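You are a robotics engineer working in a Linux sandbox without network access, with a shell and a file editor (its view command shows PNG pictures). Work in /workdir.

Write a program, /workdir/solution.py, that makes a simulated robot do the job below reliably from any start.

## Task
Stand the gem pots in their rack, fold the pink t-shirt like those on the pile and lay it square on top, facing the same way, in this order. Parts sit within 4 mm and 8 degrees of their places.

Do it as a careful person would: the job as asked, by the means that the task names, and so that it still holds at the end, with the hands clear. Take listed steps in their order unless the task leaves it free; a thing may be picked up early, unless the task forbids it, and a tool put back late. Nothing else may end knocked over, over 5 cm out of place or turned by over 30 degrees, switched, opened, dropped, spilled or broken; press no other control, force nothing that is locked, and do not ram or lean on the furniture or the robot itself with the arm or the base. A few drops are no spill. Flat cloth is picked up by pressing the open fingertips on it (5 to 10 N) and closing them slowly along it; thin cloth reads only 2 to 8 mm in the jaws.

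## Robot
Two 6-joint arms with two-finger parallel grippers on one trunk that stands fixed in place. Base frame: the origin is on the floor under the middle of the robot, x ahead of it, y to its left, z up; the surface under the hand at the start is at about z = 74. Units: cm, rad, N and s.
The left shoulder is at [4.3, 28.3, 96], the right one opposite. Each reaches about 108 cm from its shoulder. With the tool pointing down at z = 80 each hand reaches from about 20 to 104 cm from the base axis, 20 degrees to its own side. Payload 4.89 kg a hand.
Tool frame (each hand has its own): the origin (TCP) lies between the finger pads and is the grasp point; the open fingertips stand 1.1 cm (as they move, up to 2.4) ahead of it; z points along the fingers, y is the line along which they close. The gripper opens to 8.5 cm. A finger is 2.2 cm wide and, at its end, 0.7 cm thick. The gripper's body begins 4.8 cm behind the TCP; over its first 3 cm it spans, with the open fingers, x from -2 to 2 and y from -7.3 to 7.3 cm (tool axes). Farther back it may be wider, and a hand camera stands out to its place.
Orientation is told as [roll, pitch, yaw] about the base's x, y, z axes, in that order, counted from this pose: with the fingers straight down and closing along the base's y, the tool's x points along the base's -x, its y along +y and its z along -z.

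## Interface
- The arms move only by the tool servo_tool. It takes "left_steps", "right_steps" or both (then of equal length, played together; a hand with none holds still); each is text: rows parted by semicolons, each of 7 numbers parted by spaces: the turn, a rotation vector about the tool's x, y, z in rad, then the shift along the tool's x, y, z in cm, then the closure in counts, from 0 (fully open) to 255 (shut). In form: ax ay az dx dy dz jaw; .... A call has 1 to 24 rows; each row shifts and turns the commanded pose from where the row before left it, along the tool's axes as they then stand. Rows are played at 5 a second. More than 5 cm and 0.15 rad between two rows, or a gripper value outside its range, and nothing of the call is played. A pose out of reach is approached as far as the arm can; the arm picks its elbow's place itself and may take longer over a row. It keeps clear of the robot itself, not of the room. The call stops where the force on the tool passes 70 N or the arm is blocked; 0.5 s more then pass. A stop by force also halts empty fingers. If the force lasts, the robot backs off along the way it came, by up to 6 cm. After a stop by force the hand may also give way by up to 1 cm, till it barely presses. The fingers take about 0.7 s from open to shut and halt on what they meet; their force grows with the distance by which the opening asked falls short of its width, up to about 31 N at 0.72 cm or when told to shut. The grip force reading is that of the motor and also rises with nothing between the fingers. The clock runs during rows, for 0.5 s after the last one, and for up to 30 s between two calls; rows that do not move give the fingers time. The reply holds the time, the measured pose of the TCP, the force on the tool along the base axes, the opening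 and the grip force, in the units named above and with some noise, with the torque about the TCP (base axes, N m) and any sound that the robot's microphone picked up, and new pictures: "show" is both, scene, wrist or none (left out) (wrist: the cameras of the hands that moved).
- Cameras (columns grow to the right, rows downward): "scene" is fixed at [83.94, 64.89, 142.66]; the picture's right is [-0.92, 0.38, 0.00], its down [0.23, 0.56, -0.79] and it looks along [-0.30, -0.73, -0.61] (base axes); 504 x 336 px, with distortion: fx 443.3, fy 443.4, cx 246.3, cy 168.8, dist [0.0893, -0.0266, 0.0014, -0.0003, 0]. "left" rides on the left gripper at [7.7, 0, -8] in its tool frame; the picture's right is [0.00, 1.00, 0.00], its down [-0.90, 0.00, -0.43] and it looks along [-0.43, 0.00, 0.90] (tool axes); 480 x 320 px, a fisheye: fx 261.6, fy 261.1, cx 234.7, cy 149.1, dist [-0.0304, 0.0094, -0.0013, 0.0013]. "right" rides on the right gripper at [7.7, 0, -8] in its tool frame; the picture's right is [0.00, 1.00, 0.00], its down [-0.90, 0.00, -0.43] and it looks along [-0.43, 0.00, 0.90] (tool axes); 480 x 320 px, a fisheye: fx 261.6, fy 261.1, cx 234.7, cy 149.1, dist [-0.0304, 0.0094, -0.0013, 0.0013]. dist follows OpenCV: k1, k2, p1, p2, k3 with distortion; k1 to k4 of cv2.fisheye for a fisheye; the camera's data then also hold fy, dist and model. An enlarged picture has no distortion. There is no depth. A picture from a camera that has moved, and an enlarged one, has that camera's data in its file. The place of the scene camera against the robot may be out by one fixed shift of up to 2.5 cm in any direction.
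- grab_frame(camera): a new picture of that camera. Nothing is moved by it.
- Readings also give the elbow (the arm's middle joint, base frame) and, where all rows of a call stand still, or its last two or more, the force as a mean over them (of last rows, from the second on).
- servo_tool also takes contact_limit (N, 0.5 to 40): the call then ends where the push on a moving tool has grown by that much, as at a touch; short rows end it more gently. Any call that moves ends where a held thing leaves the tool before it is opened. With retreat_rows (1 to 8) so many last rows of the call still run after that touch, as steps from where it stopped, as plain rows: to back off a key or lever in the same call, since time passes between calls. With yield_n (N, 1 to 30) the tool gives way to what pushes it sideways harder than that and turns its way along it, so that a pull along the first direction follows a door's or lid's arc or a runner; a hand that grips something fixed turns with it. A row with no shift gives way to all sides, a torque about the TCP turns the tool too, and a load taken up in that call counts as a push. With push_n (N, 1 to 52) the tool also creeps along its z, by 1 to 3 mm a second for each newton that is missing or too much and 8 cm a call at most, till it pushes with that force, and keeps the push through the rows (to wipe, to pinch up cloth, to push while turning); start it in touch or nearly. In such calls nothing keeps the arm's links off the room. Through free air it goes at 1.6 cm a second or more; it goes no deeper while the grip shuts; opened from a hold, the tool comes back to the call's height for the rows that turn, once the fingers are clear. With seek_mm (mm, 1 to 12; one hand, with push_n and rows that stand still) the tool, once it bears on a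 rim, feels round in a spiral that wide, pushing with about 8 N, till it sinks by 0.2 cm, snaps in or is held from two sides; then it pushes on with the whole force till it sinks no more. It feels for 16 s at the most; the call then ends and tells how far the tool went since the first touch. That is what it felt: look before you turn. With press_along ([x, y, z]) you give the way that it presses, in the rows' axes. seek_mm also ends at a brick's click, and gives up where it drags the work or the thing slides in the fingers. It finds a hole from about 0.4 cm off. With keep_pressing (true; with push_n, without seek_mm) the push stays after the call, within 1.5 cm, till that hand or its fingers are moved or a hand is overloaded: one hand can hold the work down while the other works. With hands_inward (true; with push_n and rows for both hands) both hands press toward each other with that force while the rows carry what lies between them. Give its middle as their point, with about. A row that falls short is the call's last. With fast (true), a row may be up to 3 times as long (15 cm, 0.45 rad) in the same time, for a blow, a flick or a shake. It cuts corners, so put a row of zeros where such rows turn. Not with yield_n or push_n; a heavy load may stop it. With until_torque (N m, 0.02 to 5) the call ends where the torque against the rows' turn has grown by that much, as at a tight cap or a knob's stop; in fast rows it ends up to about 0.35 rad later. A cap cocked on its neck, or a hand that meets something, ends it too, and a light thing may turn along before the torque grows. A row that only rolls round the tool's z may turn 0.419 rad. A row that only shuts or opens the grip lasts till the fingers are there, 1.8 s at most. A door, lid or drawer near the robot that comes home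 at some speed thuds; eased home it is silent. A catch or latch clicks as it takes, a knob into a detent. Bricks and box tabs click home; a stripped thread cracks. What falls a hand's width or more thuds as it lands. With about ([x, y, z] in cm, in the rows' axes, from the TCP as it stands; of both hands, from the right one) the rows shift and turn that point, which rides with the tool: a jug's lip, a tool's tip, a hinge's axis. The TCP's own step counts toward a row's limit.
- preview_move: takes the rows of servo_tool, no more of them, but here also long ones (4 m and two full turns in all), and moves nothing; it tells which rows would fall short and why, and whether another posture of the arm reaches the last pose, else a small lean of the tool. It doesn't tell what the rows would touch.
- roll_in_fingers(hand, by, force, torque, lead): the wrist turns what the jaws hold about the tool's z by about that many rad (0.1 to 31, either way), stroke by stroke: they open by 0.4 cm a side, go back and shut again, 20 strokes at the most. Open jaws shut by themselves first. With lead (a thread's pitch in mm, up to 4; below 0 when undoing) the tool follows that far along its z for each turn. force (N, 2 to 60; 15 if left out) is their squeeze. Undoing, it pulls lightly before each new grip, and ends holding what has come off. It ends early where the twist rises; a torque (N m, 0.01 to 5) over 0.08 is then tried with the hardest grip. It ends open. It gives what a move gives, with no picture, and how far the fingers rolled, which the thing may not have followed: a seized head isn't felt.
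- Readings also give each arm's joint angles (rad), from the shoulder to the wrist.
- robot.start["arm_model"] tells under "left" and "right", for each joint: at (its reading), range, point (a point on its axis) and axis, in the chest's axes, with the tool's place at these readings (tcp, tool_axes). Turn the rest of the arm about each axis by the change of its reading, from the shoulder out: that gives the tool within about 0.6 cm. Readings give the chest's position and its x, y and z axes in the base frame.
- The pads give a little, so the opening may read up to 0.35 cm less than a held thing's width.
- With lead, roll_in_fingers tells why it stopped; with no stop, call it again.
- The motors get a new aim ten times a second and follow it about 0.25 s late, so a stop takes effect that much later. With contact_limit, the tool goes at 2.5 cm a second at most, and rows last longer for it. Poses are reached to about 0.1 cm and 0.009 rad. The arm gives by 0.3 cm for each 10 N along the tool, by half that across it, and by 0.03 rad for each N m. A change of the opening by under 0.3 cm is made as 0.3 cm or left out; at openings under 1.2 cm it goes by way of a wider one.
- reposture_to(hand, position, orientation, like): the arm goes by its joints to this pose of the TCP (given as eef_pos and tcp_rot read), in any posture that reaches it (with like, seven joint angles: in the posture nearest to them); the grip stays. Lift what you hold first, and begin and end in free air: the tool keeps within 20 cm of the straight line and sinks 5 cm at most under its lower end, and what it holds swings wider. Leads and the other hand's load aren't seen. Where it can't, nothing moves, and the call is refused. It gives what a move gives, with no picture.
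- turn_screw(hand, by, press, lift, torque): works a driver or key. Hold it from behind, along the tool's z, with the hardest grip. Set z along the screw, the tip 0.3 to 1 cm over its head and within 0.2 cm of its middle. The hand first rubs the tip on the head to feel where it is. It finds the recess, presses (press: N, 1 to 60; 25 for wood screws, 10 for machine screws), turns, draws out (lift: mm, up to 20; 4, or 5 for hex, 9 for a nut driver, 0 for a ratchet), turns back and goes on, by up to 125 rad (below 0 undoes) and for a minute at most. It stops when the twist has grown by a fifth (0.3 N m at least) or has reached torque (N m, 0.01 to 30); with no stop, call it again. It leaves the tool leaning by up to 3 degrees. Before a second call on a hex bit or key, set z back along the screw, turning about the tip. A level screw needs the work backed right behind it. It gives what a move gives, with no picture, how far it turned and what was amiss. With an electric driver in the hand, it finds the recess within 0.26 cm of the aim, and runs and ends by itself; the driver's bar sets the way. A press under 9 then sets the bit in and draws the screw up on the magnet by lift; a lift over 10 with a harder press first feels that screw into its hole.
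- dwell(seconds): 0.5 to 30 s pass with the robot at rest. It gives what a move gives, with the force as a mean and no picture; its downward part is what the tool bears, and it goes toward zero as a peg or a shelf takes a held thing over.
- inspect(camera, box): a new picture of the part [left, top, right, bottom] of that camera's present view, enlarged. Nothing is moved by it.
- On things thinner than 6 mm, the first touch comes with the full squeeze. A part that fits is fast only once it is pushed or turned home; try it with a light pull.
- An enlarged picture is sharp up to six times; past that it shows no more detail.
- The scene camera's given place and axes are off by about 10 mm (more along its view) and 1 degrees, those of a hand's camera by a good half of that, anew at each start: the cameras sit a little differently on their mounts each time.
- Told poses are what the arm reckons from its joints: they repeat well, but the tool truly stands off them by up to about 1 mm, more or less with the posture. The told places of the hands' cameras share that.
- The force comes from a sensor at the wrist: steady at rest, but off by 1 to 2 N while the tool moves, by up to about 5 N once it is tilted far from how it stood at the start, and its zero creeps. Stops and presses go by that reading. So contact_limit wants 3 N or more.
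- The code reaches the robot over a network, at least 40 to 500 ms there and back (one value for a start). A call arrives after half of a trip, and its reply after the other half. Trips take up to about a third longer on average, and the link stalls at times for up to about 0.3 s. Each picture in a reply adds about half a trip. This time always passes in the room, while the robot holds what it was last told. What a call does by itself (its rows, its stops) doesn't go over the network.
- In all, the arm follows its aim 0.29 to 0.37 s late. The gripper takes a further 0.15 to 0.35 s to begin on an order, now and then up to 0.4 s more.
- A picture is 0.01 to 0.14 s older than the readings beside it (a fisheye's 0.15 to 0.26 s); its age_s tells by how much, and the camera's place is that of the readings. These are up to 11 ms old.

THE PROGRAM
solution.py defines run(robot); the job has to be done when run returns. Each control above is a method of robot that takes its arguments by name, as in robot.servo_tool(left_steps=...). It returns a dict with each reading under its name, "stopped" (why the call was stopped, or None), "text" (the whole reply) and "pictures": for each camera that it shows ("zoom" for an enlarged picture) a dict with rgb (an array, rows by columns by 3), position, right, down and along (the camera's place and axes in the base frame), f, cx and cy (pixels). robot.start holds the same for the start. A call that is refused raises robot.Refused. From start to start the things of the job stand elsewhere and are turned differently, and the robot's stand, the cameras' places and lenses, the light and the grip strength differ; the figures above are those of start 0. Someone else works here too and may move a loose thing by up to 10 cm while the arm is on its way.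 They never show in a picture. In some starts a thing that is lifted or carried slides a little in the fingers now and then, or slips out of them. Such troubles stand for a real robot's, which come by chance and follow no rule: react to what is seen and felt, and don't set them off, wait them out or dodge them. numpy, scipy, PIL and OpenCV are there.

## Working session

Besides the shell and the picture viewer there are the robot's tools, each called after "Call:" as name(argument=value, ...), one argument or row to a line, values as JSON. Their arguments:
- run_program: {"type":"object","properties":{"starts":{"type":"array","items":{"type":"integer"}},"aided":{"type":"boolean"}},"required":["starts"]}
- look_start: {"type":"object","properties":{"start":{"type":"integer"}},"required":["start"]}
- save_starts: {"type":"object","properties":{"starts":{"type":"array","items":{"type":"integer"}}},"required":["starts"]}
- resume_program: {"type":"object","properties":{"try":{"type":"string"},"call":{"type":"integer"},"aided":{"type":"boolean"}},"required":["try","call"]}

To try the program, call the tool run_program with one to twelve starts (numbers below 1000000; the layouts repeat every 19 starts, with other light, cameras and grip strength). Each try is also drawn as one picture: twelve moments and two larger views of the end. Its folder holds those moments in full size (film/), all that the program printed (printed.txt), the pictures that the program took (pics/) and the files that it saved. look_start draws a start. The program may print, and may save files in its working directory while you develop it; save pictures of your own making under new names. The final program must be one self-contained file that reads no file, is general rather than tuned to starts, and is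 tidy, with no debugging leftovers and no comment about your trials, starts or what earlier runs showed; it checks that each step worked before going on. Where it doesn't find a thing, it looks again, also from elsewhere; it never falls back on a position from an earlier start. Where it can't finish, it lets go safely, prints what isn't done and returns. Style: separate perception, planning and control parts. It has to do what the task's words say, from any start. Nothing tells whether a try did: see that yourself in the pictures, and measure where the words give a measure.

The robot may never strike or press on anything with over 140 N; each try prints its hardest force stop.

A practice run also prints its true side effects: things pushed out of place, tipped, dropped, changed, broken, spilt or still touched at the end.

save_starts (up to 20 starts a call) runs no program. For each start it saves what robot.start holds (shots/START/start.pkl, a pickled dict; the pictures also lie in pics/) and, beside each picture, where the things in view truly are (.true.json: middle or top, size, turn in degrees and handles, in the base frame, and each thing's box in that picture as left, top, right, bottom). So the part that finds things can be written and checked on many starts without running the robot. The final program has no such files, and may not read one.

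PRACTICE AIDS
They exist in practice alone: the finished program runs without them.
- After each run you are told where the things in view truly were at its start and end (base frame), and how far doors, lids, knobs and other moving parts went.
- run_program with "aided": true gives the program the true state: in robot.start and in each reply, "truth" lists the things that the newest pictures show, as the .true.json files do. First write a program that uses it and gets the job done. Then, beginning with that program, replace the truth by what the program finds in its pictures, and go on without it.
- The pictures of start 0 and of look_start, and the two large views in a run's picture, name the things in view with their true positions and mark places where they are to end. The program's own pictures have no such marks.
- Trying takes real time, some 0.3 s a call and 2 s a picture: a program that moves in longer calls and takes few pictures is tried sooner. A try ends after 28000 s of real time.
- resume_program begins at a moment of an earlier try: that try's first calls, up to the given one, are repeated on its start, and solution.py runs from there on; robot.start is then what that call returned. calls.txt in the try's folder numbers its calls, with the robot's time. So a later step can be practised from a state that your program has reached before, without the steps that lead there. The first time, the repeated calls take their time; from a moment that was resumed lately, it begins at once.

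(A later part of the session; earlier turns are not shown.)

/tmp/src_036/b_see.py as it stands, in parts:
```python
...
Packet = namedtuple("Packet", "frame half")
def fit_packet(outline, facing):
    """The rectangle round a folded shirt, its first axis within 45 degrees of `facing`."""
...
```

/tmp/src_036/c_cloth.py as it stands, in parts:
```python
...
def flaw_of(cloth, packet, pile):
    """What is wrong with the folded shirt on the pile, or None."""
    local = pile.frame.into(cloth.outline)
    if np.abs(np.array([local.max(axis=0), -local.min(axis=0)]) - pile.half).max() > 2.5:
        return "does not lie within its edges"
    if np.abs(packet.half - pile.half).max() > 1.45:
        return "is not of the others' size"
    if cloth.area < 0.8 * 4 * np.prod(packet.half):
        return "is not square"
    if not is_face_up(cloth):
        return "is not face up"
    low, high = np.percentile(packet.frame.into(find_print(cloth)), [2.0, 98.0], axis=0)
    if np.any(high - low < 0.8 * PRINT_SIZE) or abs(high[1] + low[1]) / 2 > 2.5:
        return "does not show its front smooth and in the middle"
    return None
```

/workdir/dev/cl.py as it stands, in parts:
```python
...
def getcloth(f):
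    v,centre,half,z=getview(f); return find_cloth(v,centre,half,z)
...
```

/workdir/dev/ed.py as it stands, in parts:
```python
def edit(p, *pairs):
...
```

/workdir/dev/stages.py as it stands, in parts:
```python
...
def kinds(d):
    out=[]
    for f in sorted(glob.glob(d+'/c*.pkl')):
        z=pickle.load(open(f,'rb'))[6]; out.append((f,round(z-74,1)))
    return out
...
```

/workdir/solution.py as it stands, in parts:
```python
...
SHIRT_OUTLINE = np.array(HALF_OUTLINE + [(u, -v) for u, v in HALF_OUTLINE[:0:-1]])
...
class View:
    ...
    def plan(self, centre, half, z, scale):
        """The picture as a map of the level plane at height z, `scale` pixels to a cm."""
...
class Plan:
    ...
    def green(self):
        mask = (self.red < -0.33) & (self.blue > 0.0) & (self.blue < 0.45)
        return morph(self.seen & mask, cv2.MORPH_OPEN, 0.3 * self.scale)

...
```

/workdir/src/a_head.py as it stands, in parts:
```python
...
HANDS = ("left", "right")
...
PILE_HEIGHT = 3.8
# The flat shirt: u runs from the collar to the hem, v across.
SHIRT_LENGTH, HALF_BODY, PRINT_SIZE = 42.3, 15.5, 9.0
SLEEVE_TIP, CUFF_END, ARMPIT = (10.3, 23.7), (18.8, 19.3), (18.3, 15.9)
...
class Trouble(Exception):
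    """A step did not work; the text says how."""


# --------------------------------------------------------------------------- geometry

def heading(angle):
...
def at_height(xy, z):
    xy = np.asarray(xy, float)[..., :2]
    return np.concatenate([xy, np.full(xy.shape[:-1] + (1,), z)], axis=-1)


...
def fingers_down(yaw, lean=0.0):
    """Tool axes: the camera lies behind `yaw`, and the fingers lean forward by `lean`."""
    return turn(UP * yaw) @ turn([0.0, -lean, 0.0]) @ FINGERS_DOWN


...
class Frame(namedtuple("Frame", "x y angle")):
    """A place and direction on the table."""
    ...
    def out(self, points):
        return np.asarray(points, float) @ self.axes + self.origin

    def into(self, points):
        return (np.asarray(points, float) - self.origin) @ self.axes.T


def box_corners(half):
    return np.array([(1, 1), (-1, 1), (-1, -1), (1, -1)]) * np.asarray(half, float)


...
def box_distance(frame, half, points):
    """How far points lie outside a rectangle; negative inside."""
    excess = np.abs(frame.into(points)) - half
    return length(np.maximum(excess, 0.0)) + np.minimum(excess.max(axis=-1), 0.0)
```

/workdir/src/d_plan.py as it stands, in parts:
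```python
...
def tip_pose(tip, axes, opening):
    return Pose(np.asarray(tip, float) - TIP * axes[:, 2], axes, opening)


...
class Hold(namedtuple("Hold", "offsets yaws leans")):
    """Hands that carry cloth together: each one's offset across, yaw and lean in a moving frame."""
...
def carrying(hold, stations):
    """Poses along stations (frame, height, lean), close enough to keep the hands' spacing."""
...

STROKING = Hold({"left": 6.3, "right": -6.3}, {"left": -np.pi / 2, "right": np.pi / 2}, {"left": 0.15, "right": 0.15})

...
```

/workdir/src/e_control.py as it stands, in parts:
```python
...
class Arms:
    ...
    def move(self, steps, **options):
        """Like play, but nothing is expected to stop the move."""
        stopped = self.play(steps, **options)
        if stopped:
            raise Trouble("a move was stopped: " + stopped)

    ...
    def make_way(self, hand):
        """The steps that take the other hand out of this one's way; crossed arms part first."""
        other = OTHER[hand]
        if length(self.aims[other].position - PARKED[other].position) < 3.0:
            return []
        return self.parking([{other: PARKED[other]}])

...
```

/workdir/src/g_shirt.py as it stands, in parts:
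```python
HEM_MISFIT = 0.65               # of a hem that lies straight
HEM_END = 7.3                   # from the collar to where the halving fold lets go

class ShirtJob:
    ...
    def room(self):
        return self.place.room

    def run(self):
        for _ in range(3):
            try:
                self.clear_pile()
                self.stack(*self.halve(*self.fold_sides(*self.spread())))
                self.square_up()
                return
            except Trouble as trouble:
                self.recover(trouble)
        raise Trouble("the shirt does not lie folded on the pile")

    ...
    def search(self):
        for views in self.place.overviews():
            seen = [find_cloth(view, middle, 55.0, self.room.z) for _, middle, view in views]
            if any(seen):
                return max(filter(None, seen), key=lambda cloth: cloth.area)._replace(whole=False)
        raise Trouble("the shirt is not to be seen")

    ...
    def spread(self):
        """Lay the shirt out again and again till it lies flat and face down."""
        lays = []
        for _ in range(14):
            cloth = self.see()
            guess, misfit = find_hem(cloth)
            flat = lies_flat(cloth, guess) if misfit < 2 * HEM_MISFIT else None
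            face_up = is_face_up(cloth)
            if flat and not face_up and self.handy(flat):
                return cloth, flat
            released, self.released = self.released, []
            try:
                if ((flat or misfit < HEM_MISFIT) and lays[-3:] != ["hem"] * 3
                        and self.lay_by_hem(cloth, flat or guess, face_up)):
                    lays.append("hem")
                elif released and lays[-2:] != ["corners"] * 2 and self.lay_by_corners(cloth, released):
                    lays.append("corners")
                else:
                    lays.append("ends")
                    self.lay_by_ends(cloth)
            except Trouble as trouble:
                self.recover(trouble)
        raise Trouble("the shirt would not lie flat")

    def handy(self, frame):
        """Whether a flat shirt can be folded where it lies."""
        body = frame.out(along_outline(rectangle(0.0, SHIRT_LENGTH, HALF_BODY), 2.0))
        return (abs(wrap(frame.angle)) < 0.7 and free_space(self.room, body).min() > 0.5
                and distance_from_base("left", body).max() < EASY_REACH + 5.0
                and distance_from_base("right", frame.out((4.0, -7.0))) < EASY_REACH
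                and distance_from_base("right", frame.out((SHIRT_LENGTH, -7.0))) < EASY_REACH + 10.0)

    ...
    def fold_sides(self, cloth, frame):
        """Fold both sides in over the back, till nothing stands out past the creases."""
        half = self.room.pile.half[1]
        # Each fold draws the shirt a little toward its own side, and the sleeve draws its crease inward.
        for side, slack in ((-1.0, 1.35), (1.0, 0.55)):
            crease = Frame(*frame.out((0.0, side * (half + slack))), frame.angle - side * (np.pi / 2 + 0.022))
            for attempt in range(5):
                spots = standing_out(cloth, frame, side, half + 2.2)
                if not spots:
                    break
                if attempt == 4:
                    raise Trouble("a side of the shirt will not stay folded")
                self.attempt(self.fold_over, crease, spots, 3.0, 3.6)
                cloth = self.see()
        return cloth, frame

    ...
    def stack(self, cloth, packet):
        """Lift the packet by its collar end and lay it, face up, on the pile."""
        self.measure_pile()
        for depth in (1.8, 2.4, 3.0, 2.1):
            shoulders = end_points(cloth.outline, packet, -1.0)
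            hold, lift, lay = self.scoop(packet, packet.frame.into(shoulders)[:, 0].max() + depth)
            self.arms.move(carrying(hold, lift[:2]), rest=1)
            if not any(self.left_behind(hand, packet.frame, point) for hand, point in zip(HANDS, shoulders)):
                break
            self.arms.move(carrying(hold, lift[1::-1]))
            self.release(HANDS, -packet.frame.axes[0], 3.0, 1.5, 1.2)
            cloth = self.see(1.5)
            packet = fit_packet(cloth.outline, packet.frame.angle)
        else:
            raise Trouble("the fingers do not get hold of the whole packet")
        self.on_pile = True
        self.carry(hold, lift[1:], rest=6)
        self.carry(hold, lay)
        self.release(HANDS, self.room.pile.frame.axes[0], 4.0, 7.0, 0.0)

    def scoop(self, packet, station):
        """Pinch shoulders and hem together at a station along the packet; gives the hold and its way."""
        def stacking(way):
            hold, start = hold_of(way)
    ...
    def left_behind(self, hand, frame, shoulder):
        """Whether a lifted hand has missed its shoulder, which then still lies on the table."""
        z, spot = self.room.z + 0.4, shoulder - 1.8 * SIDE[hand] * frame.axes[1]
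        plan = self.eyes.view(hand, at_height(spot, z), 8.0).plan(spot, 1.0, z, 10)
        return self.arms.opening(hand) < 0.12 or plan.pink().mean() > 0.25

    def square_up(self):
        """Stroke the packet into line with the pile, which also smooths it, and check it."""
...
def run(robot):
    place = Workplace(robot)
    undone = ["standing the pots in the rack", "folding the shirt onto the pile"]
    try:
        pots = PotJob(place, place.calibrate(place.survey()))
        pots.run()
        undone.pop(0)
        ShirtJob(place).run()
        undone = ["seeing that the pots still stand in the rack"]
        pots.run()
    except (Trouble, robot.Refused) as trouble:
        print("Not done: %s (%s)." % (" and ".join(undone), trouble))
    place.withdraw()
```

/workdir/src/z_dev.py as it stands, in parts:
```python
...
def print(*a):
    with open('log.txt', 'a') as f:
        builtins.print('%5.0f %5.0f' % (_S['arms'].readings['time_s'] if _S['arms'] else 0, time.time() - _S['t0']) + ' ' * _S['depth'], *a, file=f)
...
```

View /workdir/view/m.png

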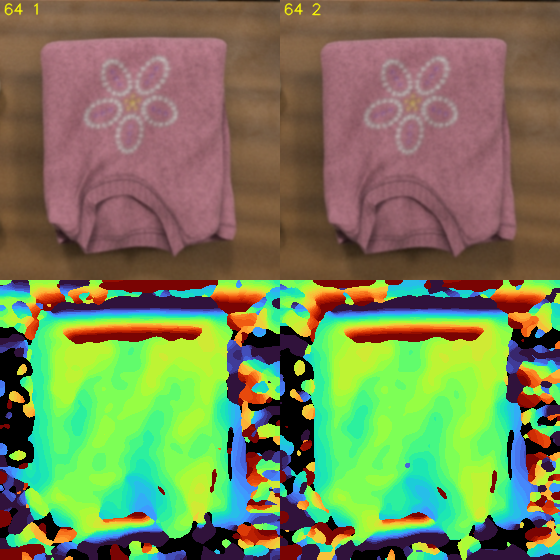

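```bash
cd /workdir; grep -H scooped runs/03[3-6]*/log.txt | sed 's/F\[[^]]*\]//g; s/\[[^]]*\]//g; s/runs.//; s/.log.txt.*scooped//' | tr '\n' ';'; python3 - <<'EOF'
exec(open('dev/ed.py').read())
edit('a_head.py', ("SHIRT_LENGTH, HALF_BODY, PRINT_SIZE = 42.3, 15.5, 9.0", "SHIRT_LENGTH, HALF_BODY, SHIRT_AREA, PRINT_SIZE = 42.3, 15.5, 1440.0, 9.0"))
edit('d_plan.py', ("STROKING = Hold(", '''def brushing(pile, z):
    """Poses whose fingertips skim along the stacked shirt and tip over a collar that stands up."""
    axes = fingers_down(pile.frame.angle, -0.3)
    return [tip_pose(at_height(pile.frame.out((u, 0.0)), z + PILE_HEIGHT + height), axes, 5.0)
            for u, height in ((1.5, 10.0), (1.5, 4.8), (5.5, 2.8), (9.0, 1.8), (10.0, 5.0), (10.0, 10.0))]


STROKING = Hold('''))
edit('c_cloth.py', ("""    if cloth.area < 0.8 * 4 * np.prod(packet.half):""",
"""    creased_corners = packet.frame.out(box_corners(packet.half)[1:3])
    if cloth.area < 0.8 * 4 * np.prod(packet.half) or cKDTree(cloth.outline).query(creased_corners)[0].max() > 2.5:"""))
edit('g_shirt.py',
("HEM_END = 7.3 ", "THICK_BITE = 0.45               # the least opening with more than one pleat in the jaws\nHEM_END = 7.3 "),
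("""            if flat and not face_up and self.handy(flat):""", """            untucked = cloth.area > 0.93 * SHIRT_AREA or lays.count("hem") > 3
            if flat and untucked and not face_up and self.handy(flat):"""),
("""            self.arms.move(carrying(hold, lift[:2]), rest=1)
            if not any(self.left_behind(hand, packet.frame, point) for hand, point in zip(HANDS, shoulders)):
                break
            self.arms.move(carrying(hold, lift[1::-1]))
""", """            if min(map(self.arms.opening, HANDS)) > THICK_BITE:
                self.arms.move(carrying(hold, lift[:2]), rest=1)
                if not any(self.left_behind(hand, packet.frame, point) for hand, point in zip(HANDS, shoulders)):
                    break
                self.arms.move(carrying(hold, lift[1::-1]))
"""),
("""4.0, 7.0, 0.0)
""", """4.0, 7.0, 0.0)
        brush = [{"right": pose} for pose in brushing(self.room.pile, self.room.z)]
        self.arms.move(self.arms.make_way("right") + brush[:2])
        self.arms.move(brush[2:], pace=1.5)
"""))
EOF
cat > /tmp/fl.py <<'EOF'
exec(open('/workdir/dev/stages.py').read().split("if __name__")[0])
import re
for d in sorted(glob.glob('/workdir/runs/036_*')+glob.glob('/workdir/runs/040_*')):
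    K=[f for f,z in kinds(d) if z>4]
    if not K: continue
    c=getcloth(K[-1])
    if c is None: continue
    m=re.search(r'misplacement .*\]\) \(\((.*?)\) \[(.*?)\]\)\) =',open(d+'/log.txt').read())
    pile=Packet(Frame(*map(float,m.group(1).split())),np.array(list(map(float,m.group(2).split()))))
    p=fit_packet(c.outline,pile.frame.angle); L=pile.frame.into(c.outline)
    print(d[-2:],cKDTree(c.outline).query(p.frame.out(box_corners(p.half)))[0], 'edges', (np.array([L.max(0),-L.min(0)])-pile.half).ravel(), flaw_of(c,p,pile))
EOF
python3 /tmp/fl.py
```

```text
034_start20   o0.79 |   o0.83;036_start40   o0.68 |   o0.68;036_start41   o0.88 |   o0.80;036_start43   o0.76 |   o0.79;036_start44   o0.65 |   o0.68;036_start46   o0.84 |   o0.73;036_start49   o1.44 |   o1.23;036_start52   o0.77 |   o0.72;036_start53   o0.84 |   o0.76;036_start54   o0.84 |   o0.73;036_start55   o0.68 |   o0.75;036_start56   o0.61 |   o0.44;40 [1.55 0.89 0.58 1.83] edges [0.38 0.04 0.67 0.87] None
41 [1.93 1.3  0.63 1.76] edges [0.69 1.56 0.05 1.25] None
43 [1.08 1.22 0.69 1.68] edges [0.29 0.8  0.27 0.64] None
44 [1.53 0.59 1.25 1.77] edges [ 0.7  -0.34  1.28  0.38] None
46 [0.25 0.78 0.68 0.84] edges [-0.09 -0.11  0.22 -0.14] None
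49 [1.48 0.96 1.02 2.57] edges [0.5  0.85 0.47 0.93] None
52 [1.   0.81 0.96 1.36] edges [0.4  0.36 0.24 0.55] None
53 [2.71 1.1  0.85 2.31] edges [1.06 0.69 0.07 0.76] None
55 [1.18 2.44 0.83 2.09] edges [0.36 0.52 0.96 1.43] None
56 [0.4  1.99 1.47 2.3 ] edges [ 0.67  0.73 -0.67  0.67] None
57 [2.49 0.67 0.75 1.99] edges [0.86 0.63 0.22 0.84] None
58 [0.81 0.99 0.77 1.07] edges [-0.4   0.7   0.64  1.1 ] None
61 [1.2  0.75 0.97 2.02] edges [-0.52  0.82  1.28  1.49] None
64 [0.6  1.25 0.95 1.6 ] edges [0.06 1.19 0.02 1.19] None
66 [1.13 0.92 0.51 1.89] edges [-0.57  0.1   0.47  0.29] None
67 [0.66 1.03 0.59 1.44] edges [-0.55  1.01  1.25  0.54] None
68 [1.37 1.61 0.39 2.  ] edges [-0.08  1.49  0.53  1.46] None
69 [1.02 2.11 3.92 2.39] edges [0.72 0.32 0.9  0.41] is not square
70 [1.12 1.33 0.65 2.12] edges [-0.16  0.68  0.59  0.73] None
71 [1.39 1.09 0.63 0.9 ] edges [-0.27  0.02  0.19  0.61] None
72 [1.2  1.3  0.71 1.17] edges [0.13 0.51 0.39 0.36] None
73 [2.29 1.44 0.59 1.5 ] edges [0.56 0.83 0.36 1.  ] None
```

```bash
cd /workdir; python3 - <<'EOF'
exec(open('dev/ed.py').read())
edit('c_cloth.py', ("query(creased_corners)[0].max() > 2.5:", "query(creased_corners)[0].max() > 3.0:"),
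("""    if np.abs(packet.half - pile.half).max() > 1.45:""", """    uncovered = cloth.plan.green() & (box_distance(*pile, cloth.plan.grid) < 8.0)
    if uncovered.sum() > 0.2 * cloth.mask.sum():
        return "does not cover the one below"
    if np.abs(packet.half - pile.half).max() > 1.45:"""))
edit('g_shirt.py', ("THICK_BITE = 0.45 ", "THICK_BITE = 0.38 "), ("((-1.0, 1.35), (1.0, 0.55))", "((-1.0, 1.15), (1.0, 0.35))"),
("""                self.square_up()
                return
            except Trouble as trouble:""", """                self.square_up()
                return
            except MISHAPS as trouble:"""),
("except (Trouble, robot.Refused) as trouble:", "except (*MISHAPS, robot.Refused) as trouble:"))
edit('f_pots.py', ("""            except Trouble as trouble:
                print("Pots:", trouble)""", """            except MISHAPS as trouble:
                print("Pots:", trouble)"""))
edit('a_head.py', ('''    """A step did not work; the text says how."""
''', '''    """A step did not work; the text says how."""


MISHAPS = (Trouble, ValueError, IndexError, TypeError)      # the last three: an outline too odd to measure
'''))
EOF
sed -i 's/print(d\[-2:\],/print(d[-2:], "green %.2f" % ((c.plan.green() \& (box_distance(*pile, c.plan.grid) < 8)).sum() \/ c.mask.sum()),/' /tmp/fl.py; python3 /tmp/fl.py | cut -c1-14 | tr '\n' ';'; echo; dev/build.sh final; python3 -m pyflakes solution.py 2>&1 | head; awk 'length>120{print FILENAME": "FNR": "length}' src/[a-y]_*.py; python3 - <<'EOF'
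import ast,re,collections
s=open('/workdir/solution.py').read(); t=ast.parse(s)
names=[]
for n in ast.walk(t):
    if isinstance(n,(ast.FunctionDef,ast.ClassDef)): names.append(n.name)
for n in t.body:
    if isinstance(n,ast.Assign):
        for x in ast.walk(n.targets[0]):
            if isinstance(x,ast.Name): names.append(x.id)
print([n for n in names if len(re.findall(r'\b'+n+r'\b',s))<2])
EOF
```

```text
40 green 0.00 ;41 green 0.00 ;43 green 0.00 ;44 green 0.00 ;46 green 0.00 ;49 green 0.00 ;52 green 0.00 ;53 green 0.00 ;55 green 0.00 ;56 green 0.00 ;57 green 0.00 ;58 green 0.00 ;61 green 0.00 ;64 green 0.00 ;66 green 0.00 ;67 green 0.00 ;68 green 0.00 ;69 green 0.01 ;70 green 0.00 ;71 green 0.00 ;72 green 0.00 ;73 green 0.00 ;
1802 solution.py
python3.13: No module named pyflakes
src/d_plan.py: 232: 124
[]
```

```bash
cd /workdir; sed -n 222,242p src/d_plan.py; cat dev/build.sh; ls
```

```text
def place_for_opening(room):
    """Where both hands lay the shirt out by two tips, the trailing edge at the origin."""
    body, sleeves = rectangle(0.0, 40.0, HALF_BODY), rectangle(20.0, 40.0, 22.0)
    return plan_place(room, [(body, 4.0, 20.0), (sleeves, 2.0, 20.0), (body, 8.0, 0.15)],
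                      [(hand, (36.0, 20.0 * SIDE[hand]), 1.0) for hand in HANDS], np.arange(-4, 5) * 0.1)


def place_for_folding(room):
    """Where the flat shirt is folded, the collar at the origin."""
    body = rectangle(0.0, SHIRT_LENGTH + 2.0, HALF_BODY)
    shapes = [(body, 2.5, 30.0), (body, 4.0, 3.0), (body, 8.0, 0.15), (SHIRT_OUTLINE, 1.5, 30.0), (SHIRT_OUTLINE, 4.0, 3.0)]
    duties = [("right", (SHIRT_LENGTH, -7.0), 3.0), ("left", (SHIRT_LENGTH, -14.0), 3.0), ("right", (12.0, 21.0), 0.05)]
    return plan_place(room, shapes, duties, np.arange(-6, 7) * 0.05)


def place_for_turning(room):
    """Where the shirt is laid crosswise, so that the hands can change corners."""
    body = rectangle(0.0, SHIRT_LENGTH + 2.0, HALF_BODY)
    duties = [("right", (SHIRT_LENGTH, 14.0), 3.0), ("right", (0.0, -14.0), 1.0)]
    return plan_place(room, [(body, 1.5, 20.0), (body, 4.0, 1.0)], duties, -1.5 + np.arange(-2, 3) * 0.1)

#!/bin/bash
# usage: build.sh [final | dev [extra.py]]
cd /workdir
cat src/[a-y]_*.py > solution.py
if [ "$1" != final ]; then cat src/z_dev.py $2 >> solution.py; fi
python3 -c "exec(open('solution.py').read())" && wc -l solution.py
dev
pics
runs
shots
solution.py
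src
start0
view
```

```bash
cd /workdir; python3 - <<'E'
p='src/d_plan.py'
s=open(p).read()
old="    shapes = [(body, 2.5, 30.0), (body, 4.0, 3.0), (body, 8.0, 0.15), (SHIRT_OUTLINE, 1.5, 30.0), (SHIRT_OUTLINE, 4.0, 3.0)]\n"
new="    shapes = [(body, 2.5, 30.0), (body, 4.0, 3.0), (body, 8.0, 0.15),\n              (SHIRT_OUTLINE, 1.5, 30.0), (SHIRT_OUTLINE, 4.0, 3.0)]\n"
assert old in s
open(p,'w').write(s.replace(old,new))
E
dev/build.sh final; awk 'length>120' solution.py | wc -l; cat src/g_shirt.py
```

```text
1803 solution.py
0


HEM_MISFIT = 0.65               # of a hem that lies straight
THICK_BITE = 0.38               # the least opening with more than one pleat in the jaws
HEM_END = 7.3                   # from the collar to where the halving fold lets go


class ShirtJob:
    """Spreads the shirt face down, folds its sides in and lays it, halved, on the pile."""

    def __init__(self, place):
        self.place, self.arms, self.eyes = place, place.arms, place.eyes
        self.middle = np.array([place.room.near + 24.0, place.room.left - 32.0])
        self.tried, self.released, self.on_pile = [], [], False

    @property
    def room(self):
        return self.place.room

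    def run(self):
        for _ in range(3):
            try:
                self.clear_pile()
                self.stack(*self.halve(*self.fold_sides(*self.spread())))
                self.square_up()
                return
            except MISHAPS as trouble:
                self.recover(trouble)
        raise Trouble("the shirt does not lie folded on the pile")

    # Looking.

    def measure_pile(self):
        pile, top = self.room.pile, self.room.z + PILE_HEIGHT
        for radius, height in ((17.0, 38.0), (28.0, 50.0)):
            view = self.eyes.look("right", at_height(pile.frame.origin, top), radius, height, lean=-0.25)
            seen = find_pile(view, pile.frame.origin, radius + 4.0, top)
            if seen is not None:
                self.place.room = self.room._replace(pile=seen)
                return

    def see(self, thickness=0.6):
        """The whole shirt from above; follows it, and searches the table if it is gone."""
        z, cloth = self.room.z + thickness, None
        for radius, height in ((33.0, 50.0), (40.0, 56.0), (40.0, 56.0)):
            view = self.eyes.look("left", at_height(self.middle - (3.0, 0.0), z), radius, height)
            cloth = find_cloth(view, self.middle, radius + 12.0, z) or self.search()
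            self.middle = (cloth.outline.min(axis=0) + cloth.outline.max(axis=0)) / 2
            if cloth.whole:
                break
        return cloth

    def see_on_pile(self):
        origin, z = self.room.pile.frame.origin, self.room.z + PILE_HEIGHT + 1.5
        for radius, height in ((19.0, 42.0), (30.0, 52.0)):
            cloth = find_cloth(self.eyes.look("right", at_height(origin, z), radius, height, lean=-0.25),
                               origin, radius + 5.0, z)
            if cloth is not None and cloth.whole:
                break
        return cloth

    def search(self):
        for views in self.place.overviews():
            seen = [find_cloth(view, middle, 55.0, self.room.z) for _, middle, view in views]
            if any(seen):
                return max(filter(None, seen), key=lambda cloth: cloth.area)._replace(whole=False)
        raise Trouble("the shirt is not to be seen")

    # Handling cloth.

    def choose(self, sharings, sequel, level=0.0):
        """The best way to pinch from which the arms can also make the moves that follow, or None."""
        z = self.room.z + level
        for pinches in ways_to_pinch(sharings, z):
            if self.arms.can([pinch_poses(pinches, z + height, 4.0) for height in (SAFE_HEIGHT, 0.0)]
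                             + sequel(pinches)):
                return pinches
        return None

    def pinch(self, pinches, opening=4.0, level=0.0):
        """Press the open fingertips on the cloth and close them along it."""
        if pinches is None:
            raise Trouble("a part of the shirt is out of reach")
        self.arms.move([pinch_poses(pinches, self.room.z + level + SAFE_HEIGHT, opening)])
        self.arms.press(pinch_poses(pinches, self.room.z + level, opening), 6.5)
        self.arms.shut(pinches)
        self.check_hold(pinches)

    def carry(self, hold, stations, rest=1):
        self.arms.move(carrying(hold, stations), rest=rest)
        self.check_hold(hold.offsets)

    def check_hold(self, hands):
        if any(self.arms.opening(hand) < 0.12 for hand in hands):
            raise Trouble("there is no cloth between the fingers")

    def release(self, hands, direction, opening=2.5, wipe=3.0, lift=0.4):
        """Open the jaws, brush the pinched edge flat, and lift the hands."""
        arms, stroke = self.arms, at_height(direction * wipe, lift)
        arms.move([arms.offset(hands, opening=opening)], rest=1)
        arms.move([{hand: reaching(hand, arms.tip(hand) + stroke, *arms.aims[hand][1:]) for hand in hands}], pace=1.5)
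        arms.rise(arms.tip(next(iter(hands)))[2] + SAFE_HEIGHT)

    def attempt(self, action, *arguments):
        """Do an action whose outcome the next look will tell."""
        try:
            action(*arguments)
        except Trouble as trouble:
            self.recover(trouble)

    def recover(self, trouble):
        """Tell what went wrong; cloth that still hangs from the hands is laid down in the open."""
        print("Shirt:", trouble)
        arms, z = self.arms, self.room.z
        tips = {hand: arms.tip(hand) for hand in HANDS if arms.aims[hand].opening == 0.0}
        if any(tip[2] > z + 20.0 and arms.opening(hand) > 0.12 for hand, tip in tips.items()):
            goal, middle = place_for_opening(self.room), np.mean(list(tips.values()), axis=0)
            stops = [at_height(middle, z + CARRY_HEIGHT), at_height(goal.out((10.0, 0.0)), z + CARRY_HEIGHT),
                     at_height(goal.out((30.0, 0.0)), z + 6.0)]
            arms.play([{hand: reaching(hand, tip - middle + stop, *arms.aims[hand][1:]) for hand, tip in tips.items()}
                       for stop in stops])
            self.middle = goal.out((20.0, 0.0))
        self.place.let_go()

    def tauten(self, hold, frame, widest):
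        """Move the hands apart till the cloth between them pulls."""
        def pull():
            return (self.arms.force("right") - self.arms.force("left"))[:2] @ frame.axes[1] / 2

        top = self.room.z + CARRY_HEIGHT
        self.arms.move([hold.poses(frame, top)], rest=3)
        slack = pull()
        while pull() - slack < 1.8 and hold.width < widest:
            hold = hold.widened(1.5)
            self.arms.move([hold.poses(frame, top)], rest=2)
        return hold.widened(-0.5)

    # Spreading.

    def spread(self):
        """Lay the shirt out again and again till it lies flat and face down."""
        lays = []
        for _ in range(14):
            cloth = self.see()
            guess, misfit = find_hem(cloth)
            flat = lies_flat(cloth, guess) if misfit < 2 * HEM_MISFIT else None
            face_up = is_face_up(cloth)
            untucked = cloth.area > 0.93 * SHIRT_AREA or lays.count("hem") > 3
            if flat and untucked and not face_up and self.handy(flat):
                return cloth, flat
            released, self.released = self.released, []
            try:
                if ((flat or misfit < HEM_MISFIT) and lays[-3:] != ["hem"] * 3
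                        and self.lay_by_hem(cloth, flat or guess, face_up)):
                    lays.append("hem")
                elif released and lays[-2:] != ["corners"] * 2 and self.lay_by_corners(cloth, released):
                    lays.append("corners")
                else:
                    lays.append("ends")
                    self.lay_by_ends(cloth)
            except Trouble as trouble:
                self.recover(trouble)
        raise Trouble("the shirt would not lie flat")

    def handy(self, frame):
        """Whether a flat shirt can be folded where it lies."""
        body = frame.out(along_outline(rectangle(0.0, SHIRT_LENGTH, HALF_BODY), 2.0))
        return (abs(wrap(frame.angle)) < 0.7 and free_space(self.room, body).min() > 0.5
                and distance_from_base("left", body).max() < EASY_REACH + 5.0
                and distance_from_base("right", frame.out((4.0, -7.0))) < EASY_REACH
                and distance_from_base("right", frame.out((SHIRT_LENGTH, -7.0))) < EASY_REACH + 10.0)

    def draw_out(self, spot, level=0.0):
        """Lift the shirt at a spot with the left hand and draw it over the table; gives its run."""
        z, run = self.room.z, place_for_dragging(self.room)
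        hold = Hold({"left": 0.0}, {"left": -np.pi / 2}, {"left": 0.0})

        def dragging(pinches):
            start = Frame(*pinches["left"].xy, pinches["left"].yaw + np.pi / 2)
            return lifting(start, run, z, level), laying(run, 44.0, z, 3.0)

        self.arms.move(self.arms.make_way("left"))
        pinches = self.choose([{"left": spot}], lambda way: carrying(hold, sum(dragging(way), [])), level)
        self.pinch(pinches, level=level)
        self.middle = run.out((22.0, 0.0))
        for stations in dragging(pinches):
            self.carry(hold, stations, rest=5)
        return run

    def lay_by_ends(self, cloth):
        """Draw the shirt out by one tip, take its far end too, and lay it down between them."""
        tip = first_tip(find_tips(cloth), cloth.middle, self.tried, place_for_dragging(self.room).origin)
        self.tried = [tip.xy]
        z, run = self.room.z, self.draw_out(bite(tip, 2.2))
        first = {"left": Pinch(run.out((44.0, 0.0)), run.angle - np.pi / 2, 0.0)}
        view = self.eyes.look("right", at_height(run.out((6.0, 0.0)), z + 0.6), 22.0, 38.0, alone=False)
        trail = find_cloth(view, run.out((10.0, 0.0)), 30.0, z + 0.6)
        if trail is None:
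            raise Trouble("the shirt did not follow the hand")
        tip = tip_at(trail, trail.outline[length(trail.outline - first["left"].xy).argmax()])
        goal = place_for_opening(self.room)
        second = self.choose([{"right": bite(tip, 1.3)}], lambda way: self.spreading({**first, **way}, goal, 36.0))
        self.pinch(second, opening=3.4)
        self.lay({**first, **second}, goal, 36.0, 3.0, 50.0)

    def lay_by_corners(self, cloth, released):
        """Lay the shirt down by two neighbouring corners, if the last lay has shown such."""
        tips, goal = neighbouring_tips(find_tips(cloth), released), place_for_opening(self.room)
        pinches = tips and self.choose(either_way([bite(tip, 1.6) for tip in tips]),
                                       lambda way: self.spreading(way, goal, 36.0))
        if pinches:
            self.pinch(pinches)
            self.lay(pinches, goal, 36.0, 3.0, 50.0)
        return bool(pinches)

    def lay_by_hem(self, cloth, frame, face_up):
        """Lift the shirt by the corners of its hem, if the hands can, and lay it down again."""
        spots = []
        # It lands face down if the left hand has the side that is on the left when it lies so.
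        for side in (-1.0, 1.0) if face_up else (1.0, -1.0):
            aim = frame.out((SHIRT_LENGTH + 2.0, side * (HALF_BODY + 2.0)))
            corner = cloth.outline[length(cloth.outline - aim).argmin()]
            spots.append((corner - frame.axes.T @ (1.2, side * 1.8), frame.axes[0]))
        for sharing, place in zip(either_way(spots), (place_for_folding, place_for_turning)):
            goal = shifted(place(self.room), -2.0)
            pinches = self.choose([sharing], lambda way: self.spreading(way, goal, SHIRT_LENGTH))
            if pinches:
                self.pinch(pinches)
                self.lay(pinches, goal, SHIRT_LENGTH, 1.0, 2 * HALF_BODY)
                return True
        return False

    def spreading(self, pinches, goal, run):
        """The poses of a lay, to try it out beforehand."""
        hold, start = hold_of(pinches)
        return carrying(hold, lifting(start, shifted(goal, 10.0), self.room.z) + laying(goal, run, self.room.z, 1.0))

    def lay(self, pinches, goal, run, end_height, widest):
        """Lift the shirt, stretch it between the hands and lay it down along a frame."""
        hold, start = hold_of(pinches)
        z, above, hold = self.room.z, shifted(goal, 10.0), hold.widened(-2.0)
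        self.carry(hold, lifting(start, above, z))
        hold = self.tauten(hold, above, widest)
        stations = laying(goal, run, z, end_height)
        self.carry(hold, [(above, z + CARRY_HEIGHT, 0.0), stations[0]], rest=5)
        self.middle = goal.out((run / 2, 0.0))
        self.carry(hold, stations)
        self.tried = self.released = [self.arms.tip(hand)[:2] for hand in HANDS]
        self.release(HANDS, goal.axes[0])

    # Folding.

    def fold_sides(self, cloth, frame):
        """Fold both sides in over the back, till nothing stands out past the creases."""
        half = self.room.pile.half[1]
        # Each fold draws the shirt a little toward its own side, and the sleeve draws its crease inward.
        for side, slack in ((-1.0, 1.15), (1.0, 0.35)):
            crease = Frame(*frame.out((0.0, side * (half + slack))), frame.angle - side * (np.pi / 2 + 0.022))
            for attempt in range(5):
                spots = standing_out(cloth, frame, side, half + 2.2)
                if not spots:
                    break
                if attempt == 4:
                    raise Trouble("a side of the shirt will not stay folded")
                self.attempt(self.fold_over, crease, spots, 3.0, 3.6)
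                cloth = self.see()
        return cloth, frame

    def fold_over(self, crease, points, opening, rise):
        """Carry points over a crease: together if both hands reach, else the first of them."""
        def arc(way):
            return folding_arc(way, crease, self.room.z, rise)

        spots = [(point, crease.axes[0]) for point in points]
        pinches = self.choose(either_way(spots), arc) if len(spots) == 2 else None
        if pinches is None:
            hand = self.place.nearer_hand(points[0])
            self.arms.move(self.arms.make_way(hand))
            pinches = self.choose([{hand: spots[0]}], arc)
        self.pinch(pinches, opening)
        self.arms.move(arc(pinches))
        self.release(pinches, crease.axes[0])

    def halve(self, cloth, frame):
        """Fold the strip's hem up to just short of its shoulders."""
        for _ in range(3):
            strip = fit_packet(cloth.outline, frame.angle)
            if strip.half[0] < SHIRT_LENGTH / 2 - 2.0 or strip.half[1] > self.room.pile.half[1] + 3.0:
                break
            crease = shifted(strip.frame, (HEM_END - 1.5 - FOLD_ALLOWANCE) / 2)
            self.attempt(self.fold_over, crease._replace(angle=crease.angle + np.pi),
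                         end_points(cloth.outline, strip, 1.0) - 1.5 * strip.frame.axes[0], 3.2, 3.0)
            cloth = self.see(1.5)
            packet = fit_packet(cloth.outline, strip.frame.angle)
            if np.all(np.abs(packet.half - self.room.pile.half - (0.8, 0.4)) < 1.5):
                return cloth, packet
        raise Trouble("the shirt did not fold in half")

    # Stacking.

    def stack(self, cloth, packet):
        """Lift the packet by its collar end and lay it, face up, on the pile."""
        self.measure_pile()
        for depth in (1.8, 2.4, 3.0, 2.1):
            shoulders = end_points(cloth.outline, packet, -1.0)
            hold, lift, lay = self.scoop(packet, packet.frame.into(shoulders)[:, 0].max() + depth)
            if min(map(self.arms.opening, HANDS)) > THICK_BITE:
                self.arms.move(carrying(hold, lift[:2]), rest=1)
                if not any(self.left_behind(hand, packet.frame, point) for hand, point in zip(HANDS, shoulders)):
                    break
                self.arms.move(carrying(hold, lift[1::-1]))
            self.release(HANDS, -packet.frame.axes[0], 3.0, 1.5, 1.2)
            cloth = self.see(1.5)
            packet = fit_packet(cloth.outline, packet.frame.angle)
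        else:
            raise Trouble("the fingers do not get hold of the whole packet")
        self.on_pile = True
        self.carry(hold, lift[1:], rest=6)
        self.carry(hold, lay)
        self.release(HANDS, self.room.pile.frame.axes[0], 4.0, 7.0, 0.0)
        brush = [{"right": pose} for pose in brushing(self.room.pile, self.room.z)]
        self.arms.move(self.arms.make_way("right") + brush[:2])
        self.arms.move(brush[2:], pace=1.5)

    def scoop(self, packet, station):
        """Pinch shoulders and hem together at a station along the packet; gives the hold and its way."""
        def stacking(way):
            hold, start = hold_of(way)
            return (scooping(hold, start, z, 6.4), hold,
                    *onto_pile(start, packet.half[0] - station - 2.2, self.room.pile, z))

        def sequel(way):
            closing, hold, lift, lay = stacking(way)
            return closing[-1:] + carrying(hold, lift + lay)

        z, apart = self.room.z, max(packet.half[1] - 2.4, 6.4)
        sharing = {hand: (packet.frame.out((station, SIDE[hand] * apart)), packet.frame.axes[0]) for hand in HANDS}
        pinches = self.choose([sharing], sequel)
        if pinches is None:
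            raise Trouble("the folded shirt cannot be brought to the pile")
        closing, *carriage = stacking(pinches)
        self.arms.move([pinch_poses(pinches, z + SAFE_HEIGHT, 6.4)])
        self.arms.sweep(closing, 6.5)
        return carriage

    def left_behind(self, hand, frame, shoulder):
        """Whether a lifted hand has missed its shoulder, which then still lies on the table."""
        z, spot = self.room.z + 0.4, shoulder - 1.8 * SIDE[hand] * frame.axes[1]
        plan = self.eyes.view(hand, at_height(spot, z), 8.0).plan(spot, 1.0, z, 10)
        return self.arms.opening(hand) < 0.12 or plan.pink().mean() > 0.25

    def square_up(self):
        """Stroke the packet into line with the pile, which also smooths it, and check it."""
        pile = self.room.pile
        for stroke in range(5):
            cloth = self.see_on_pile()
            if cloth is None:
                raise Trouble("the shirt is not on the pile")
            packet = fit_packet(cloth.outline, pile.frame.angle)
            near_enough = misplacement(packet, pile) < 1.0 + 0.25 * stroke
            if near_enough or stroke == 4 or np.abs(packet.half - pile.half).max() > 2.5:
                break
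            self.slide(*stroke_between(packet, pile, smoothing=stroke == 0))
        flaw = flaw_of(cloth, packet, pile)
        if flaw:
            raise Trouble("the shirt on the pile " + flaw)

    def slide(self, start, goal):
        """Press shut fingertips lightly on the packet and carry them from one frame to another."""
        arms, top = self.arms, self.room.z + PILE_HEIGHT + 1.0
        arms.move([STROKING.poses(start, top + SAFE_HEIGHT)])
        arms.sweep([STROKING.poses(start, top), STROKING.poses(goal, top)], 3.6, pace=0.8)
        arms.rise(top + SAFE_HEIGHT)

    def clear_pile(self):
        """Take the shirt off the pile again if an earlier attempt has left it there."""
        cloth = self.see_on_pile() if self.on_pile else None
        if cloth is not None:
            points = cloth.plan.grid[morph(cloth.mask, cv2.MORPH_ERODE, 2.0 * cloth.plan.scale)]
            depths = -box_distance(*self.room.pile, points)
            if len(points) and depths.max() > 2.5:
                run = self.draw_out((points[depths.argmax()], self.room.pile.frame.axes[0]), PILE_HEIGHT + 0.4)
                self.release(["left"], run.axes[0], 4.0)
        self.on_pile = False


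def run(robot):
    place = Workplace(robot)
    undone = ["standing the pots in the rack", "folding the shirt onto the pile"]
    try:
        pots = PotJob(place, place.calibrate(place.survey()))
        pots.run()
        undone.pop(0)
        ShirtJob(place).run()
        undone = ["seeing that the pots still stand in the rack"]
        pots.run()
    except (*MISHAPS, robot.Refused) as trouble:
        print("Not done: %s (%s)." % (" and ".join(undone), trouble))
    place.withdraw()
```

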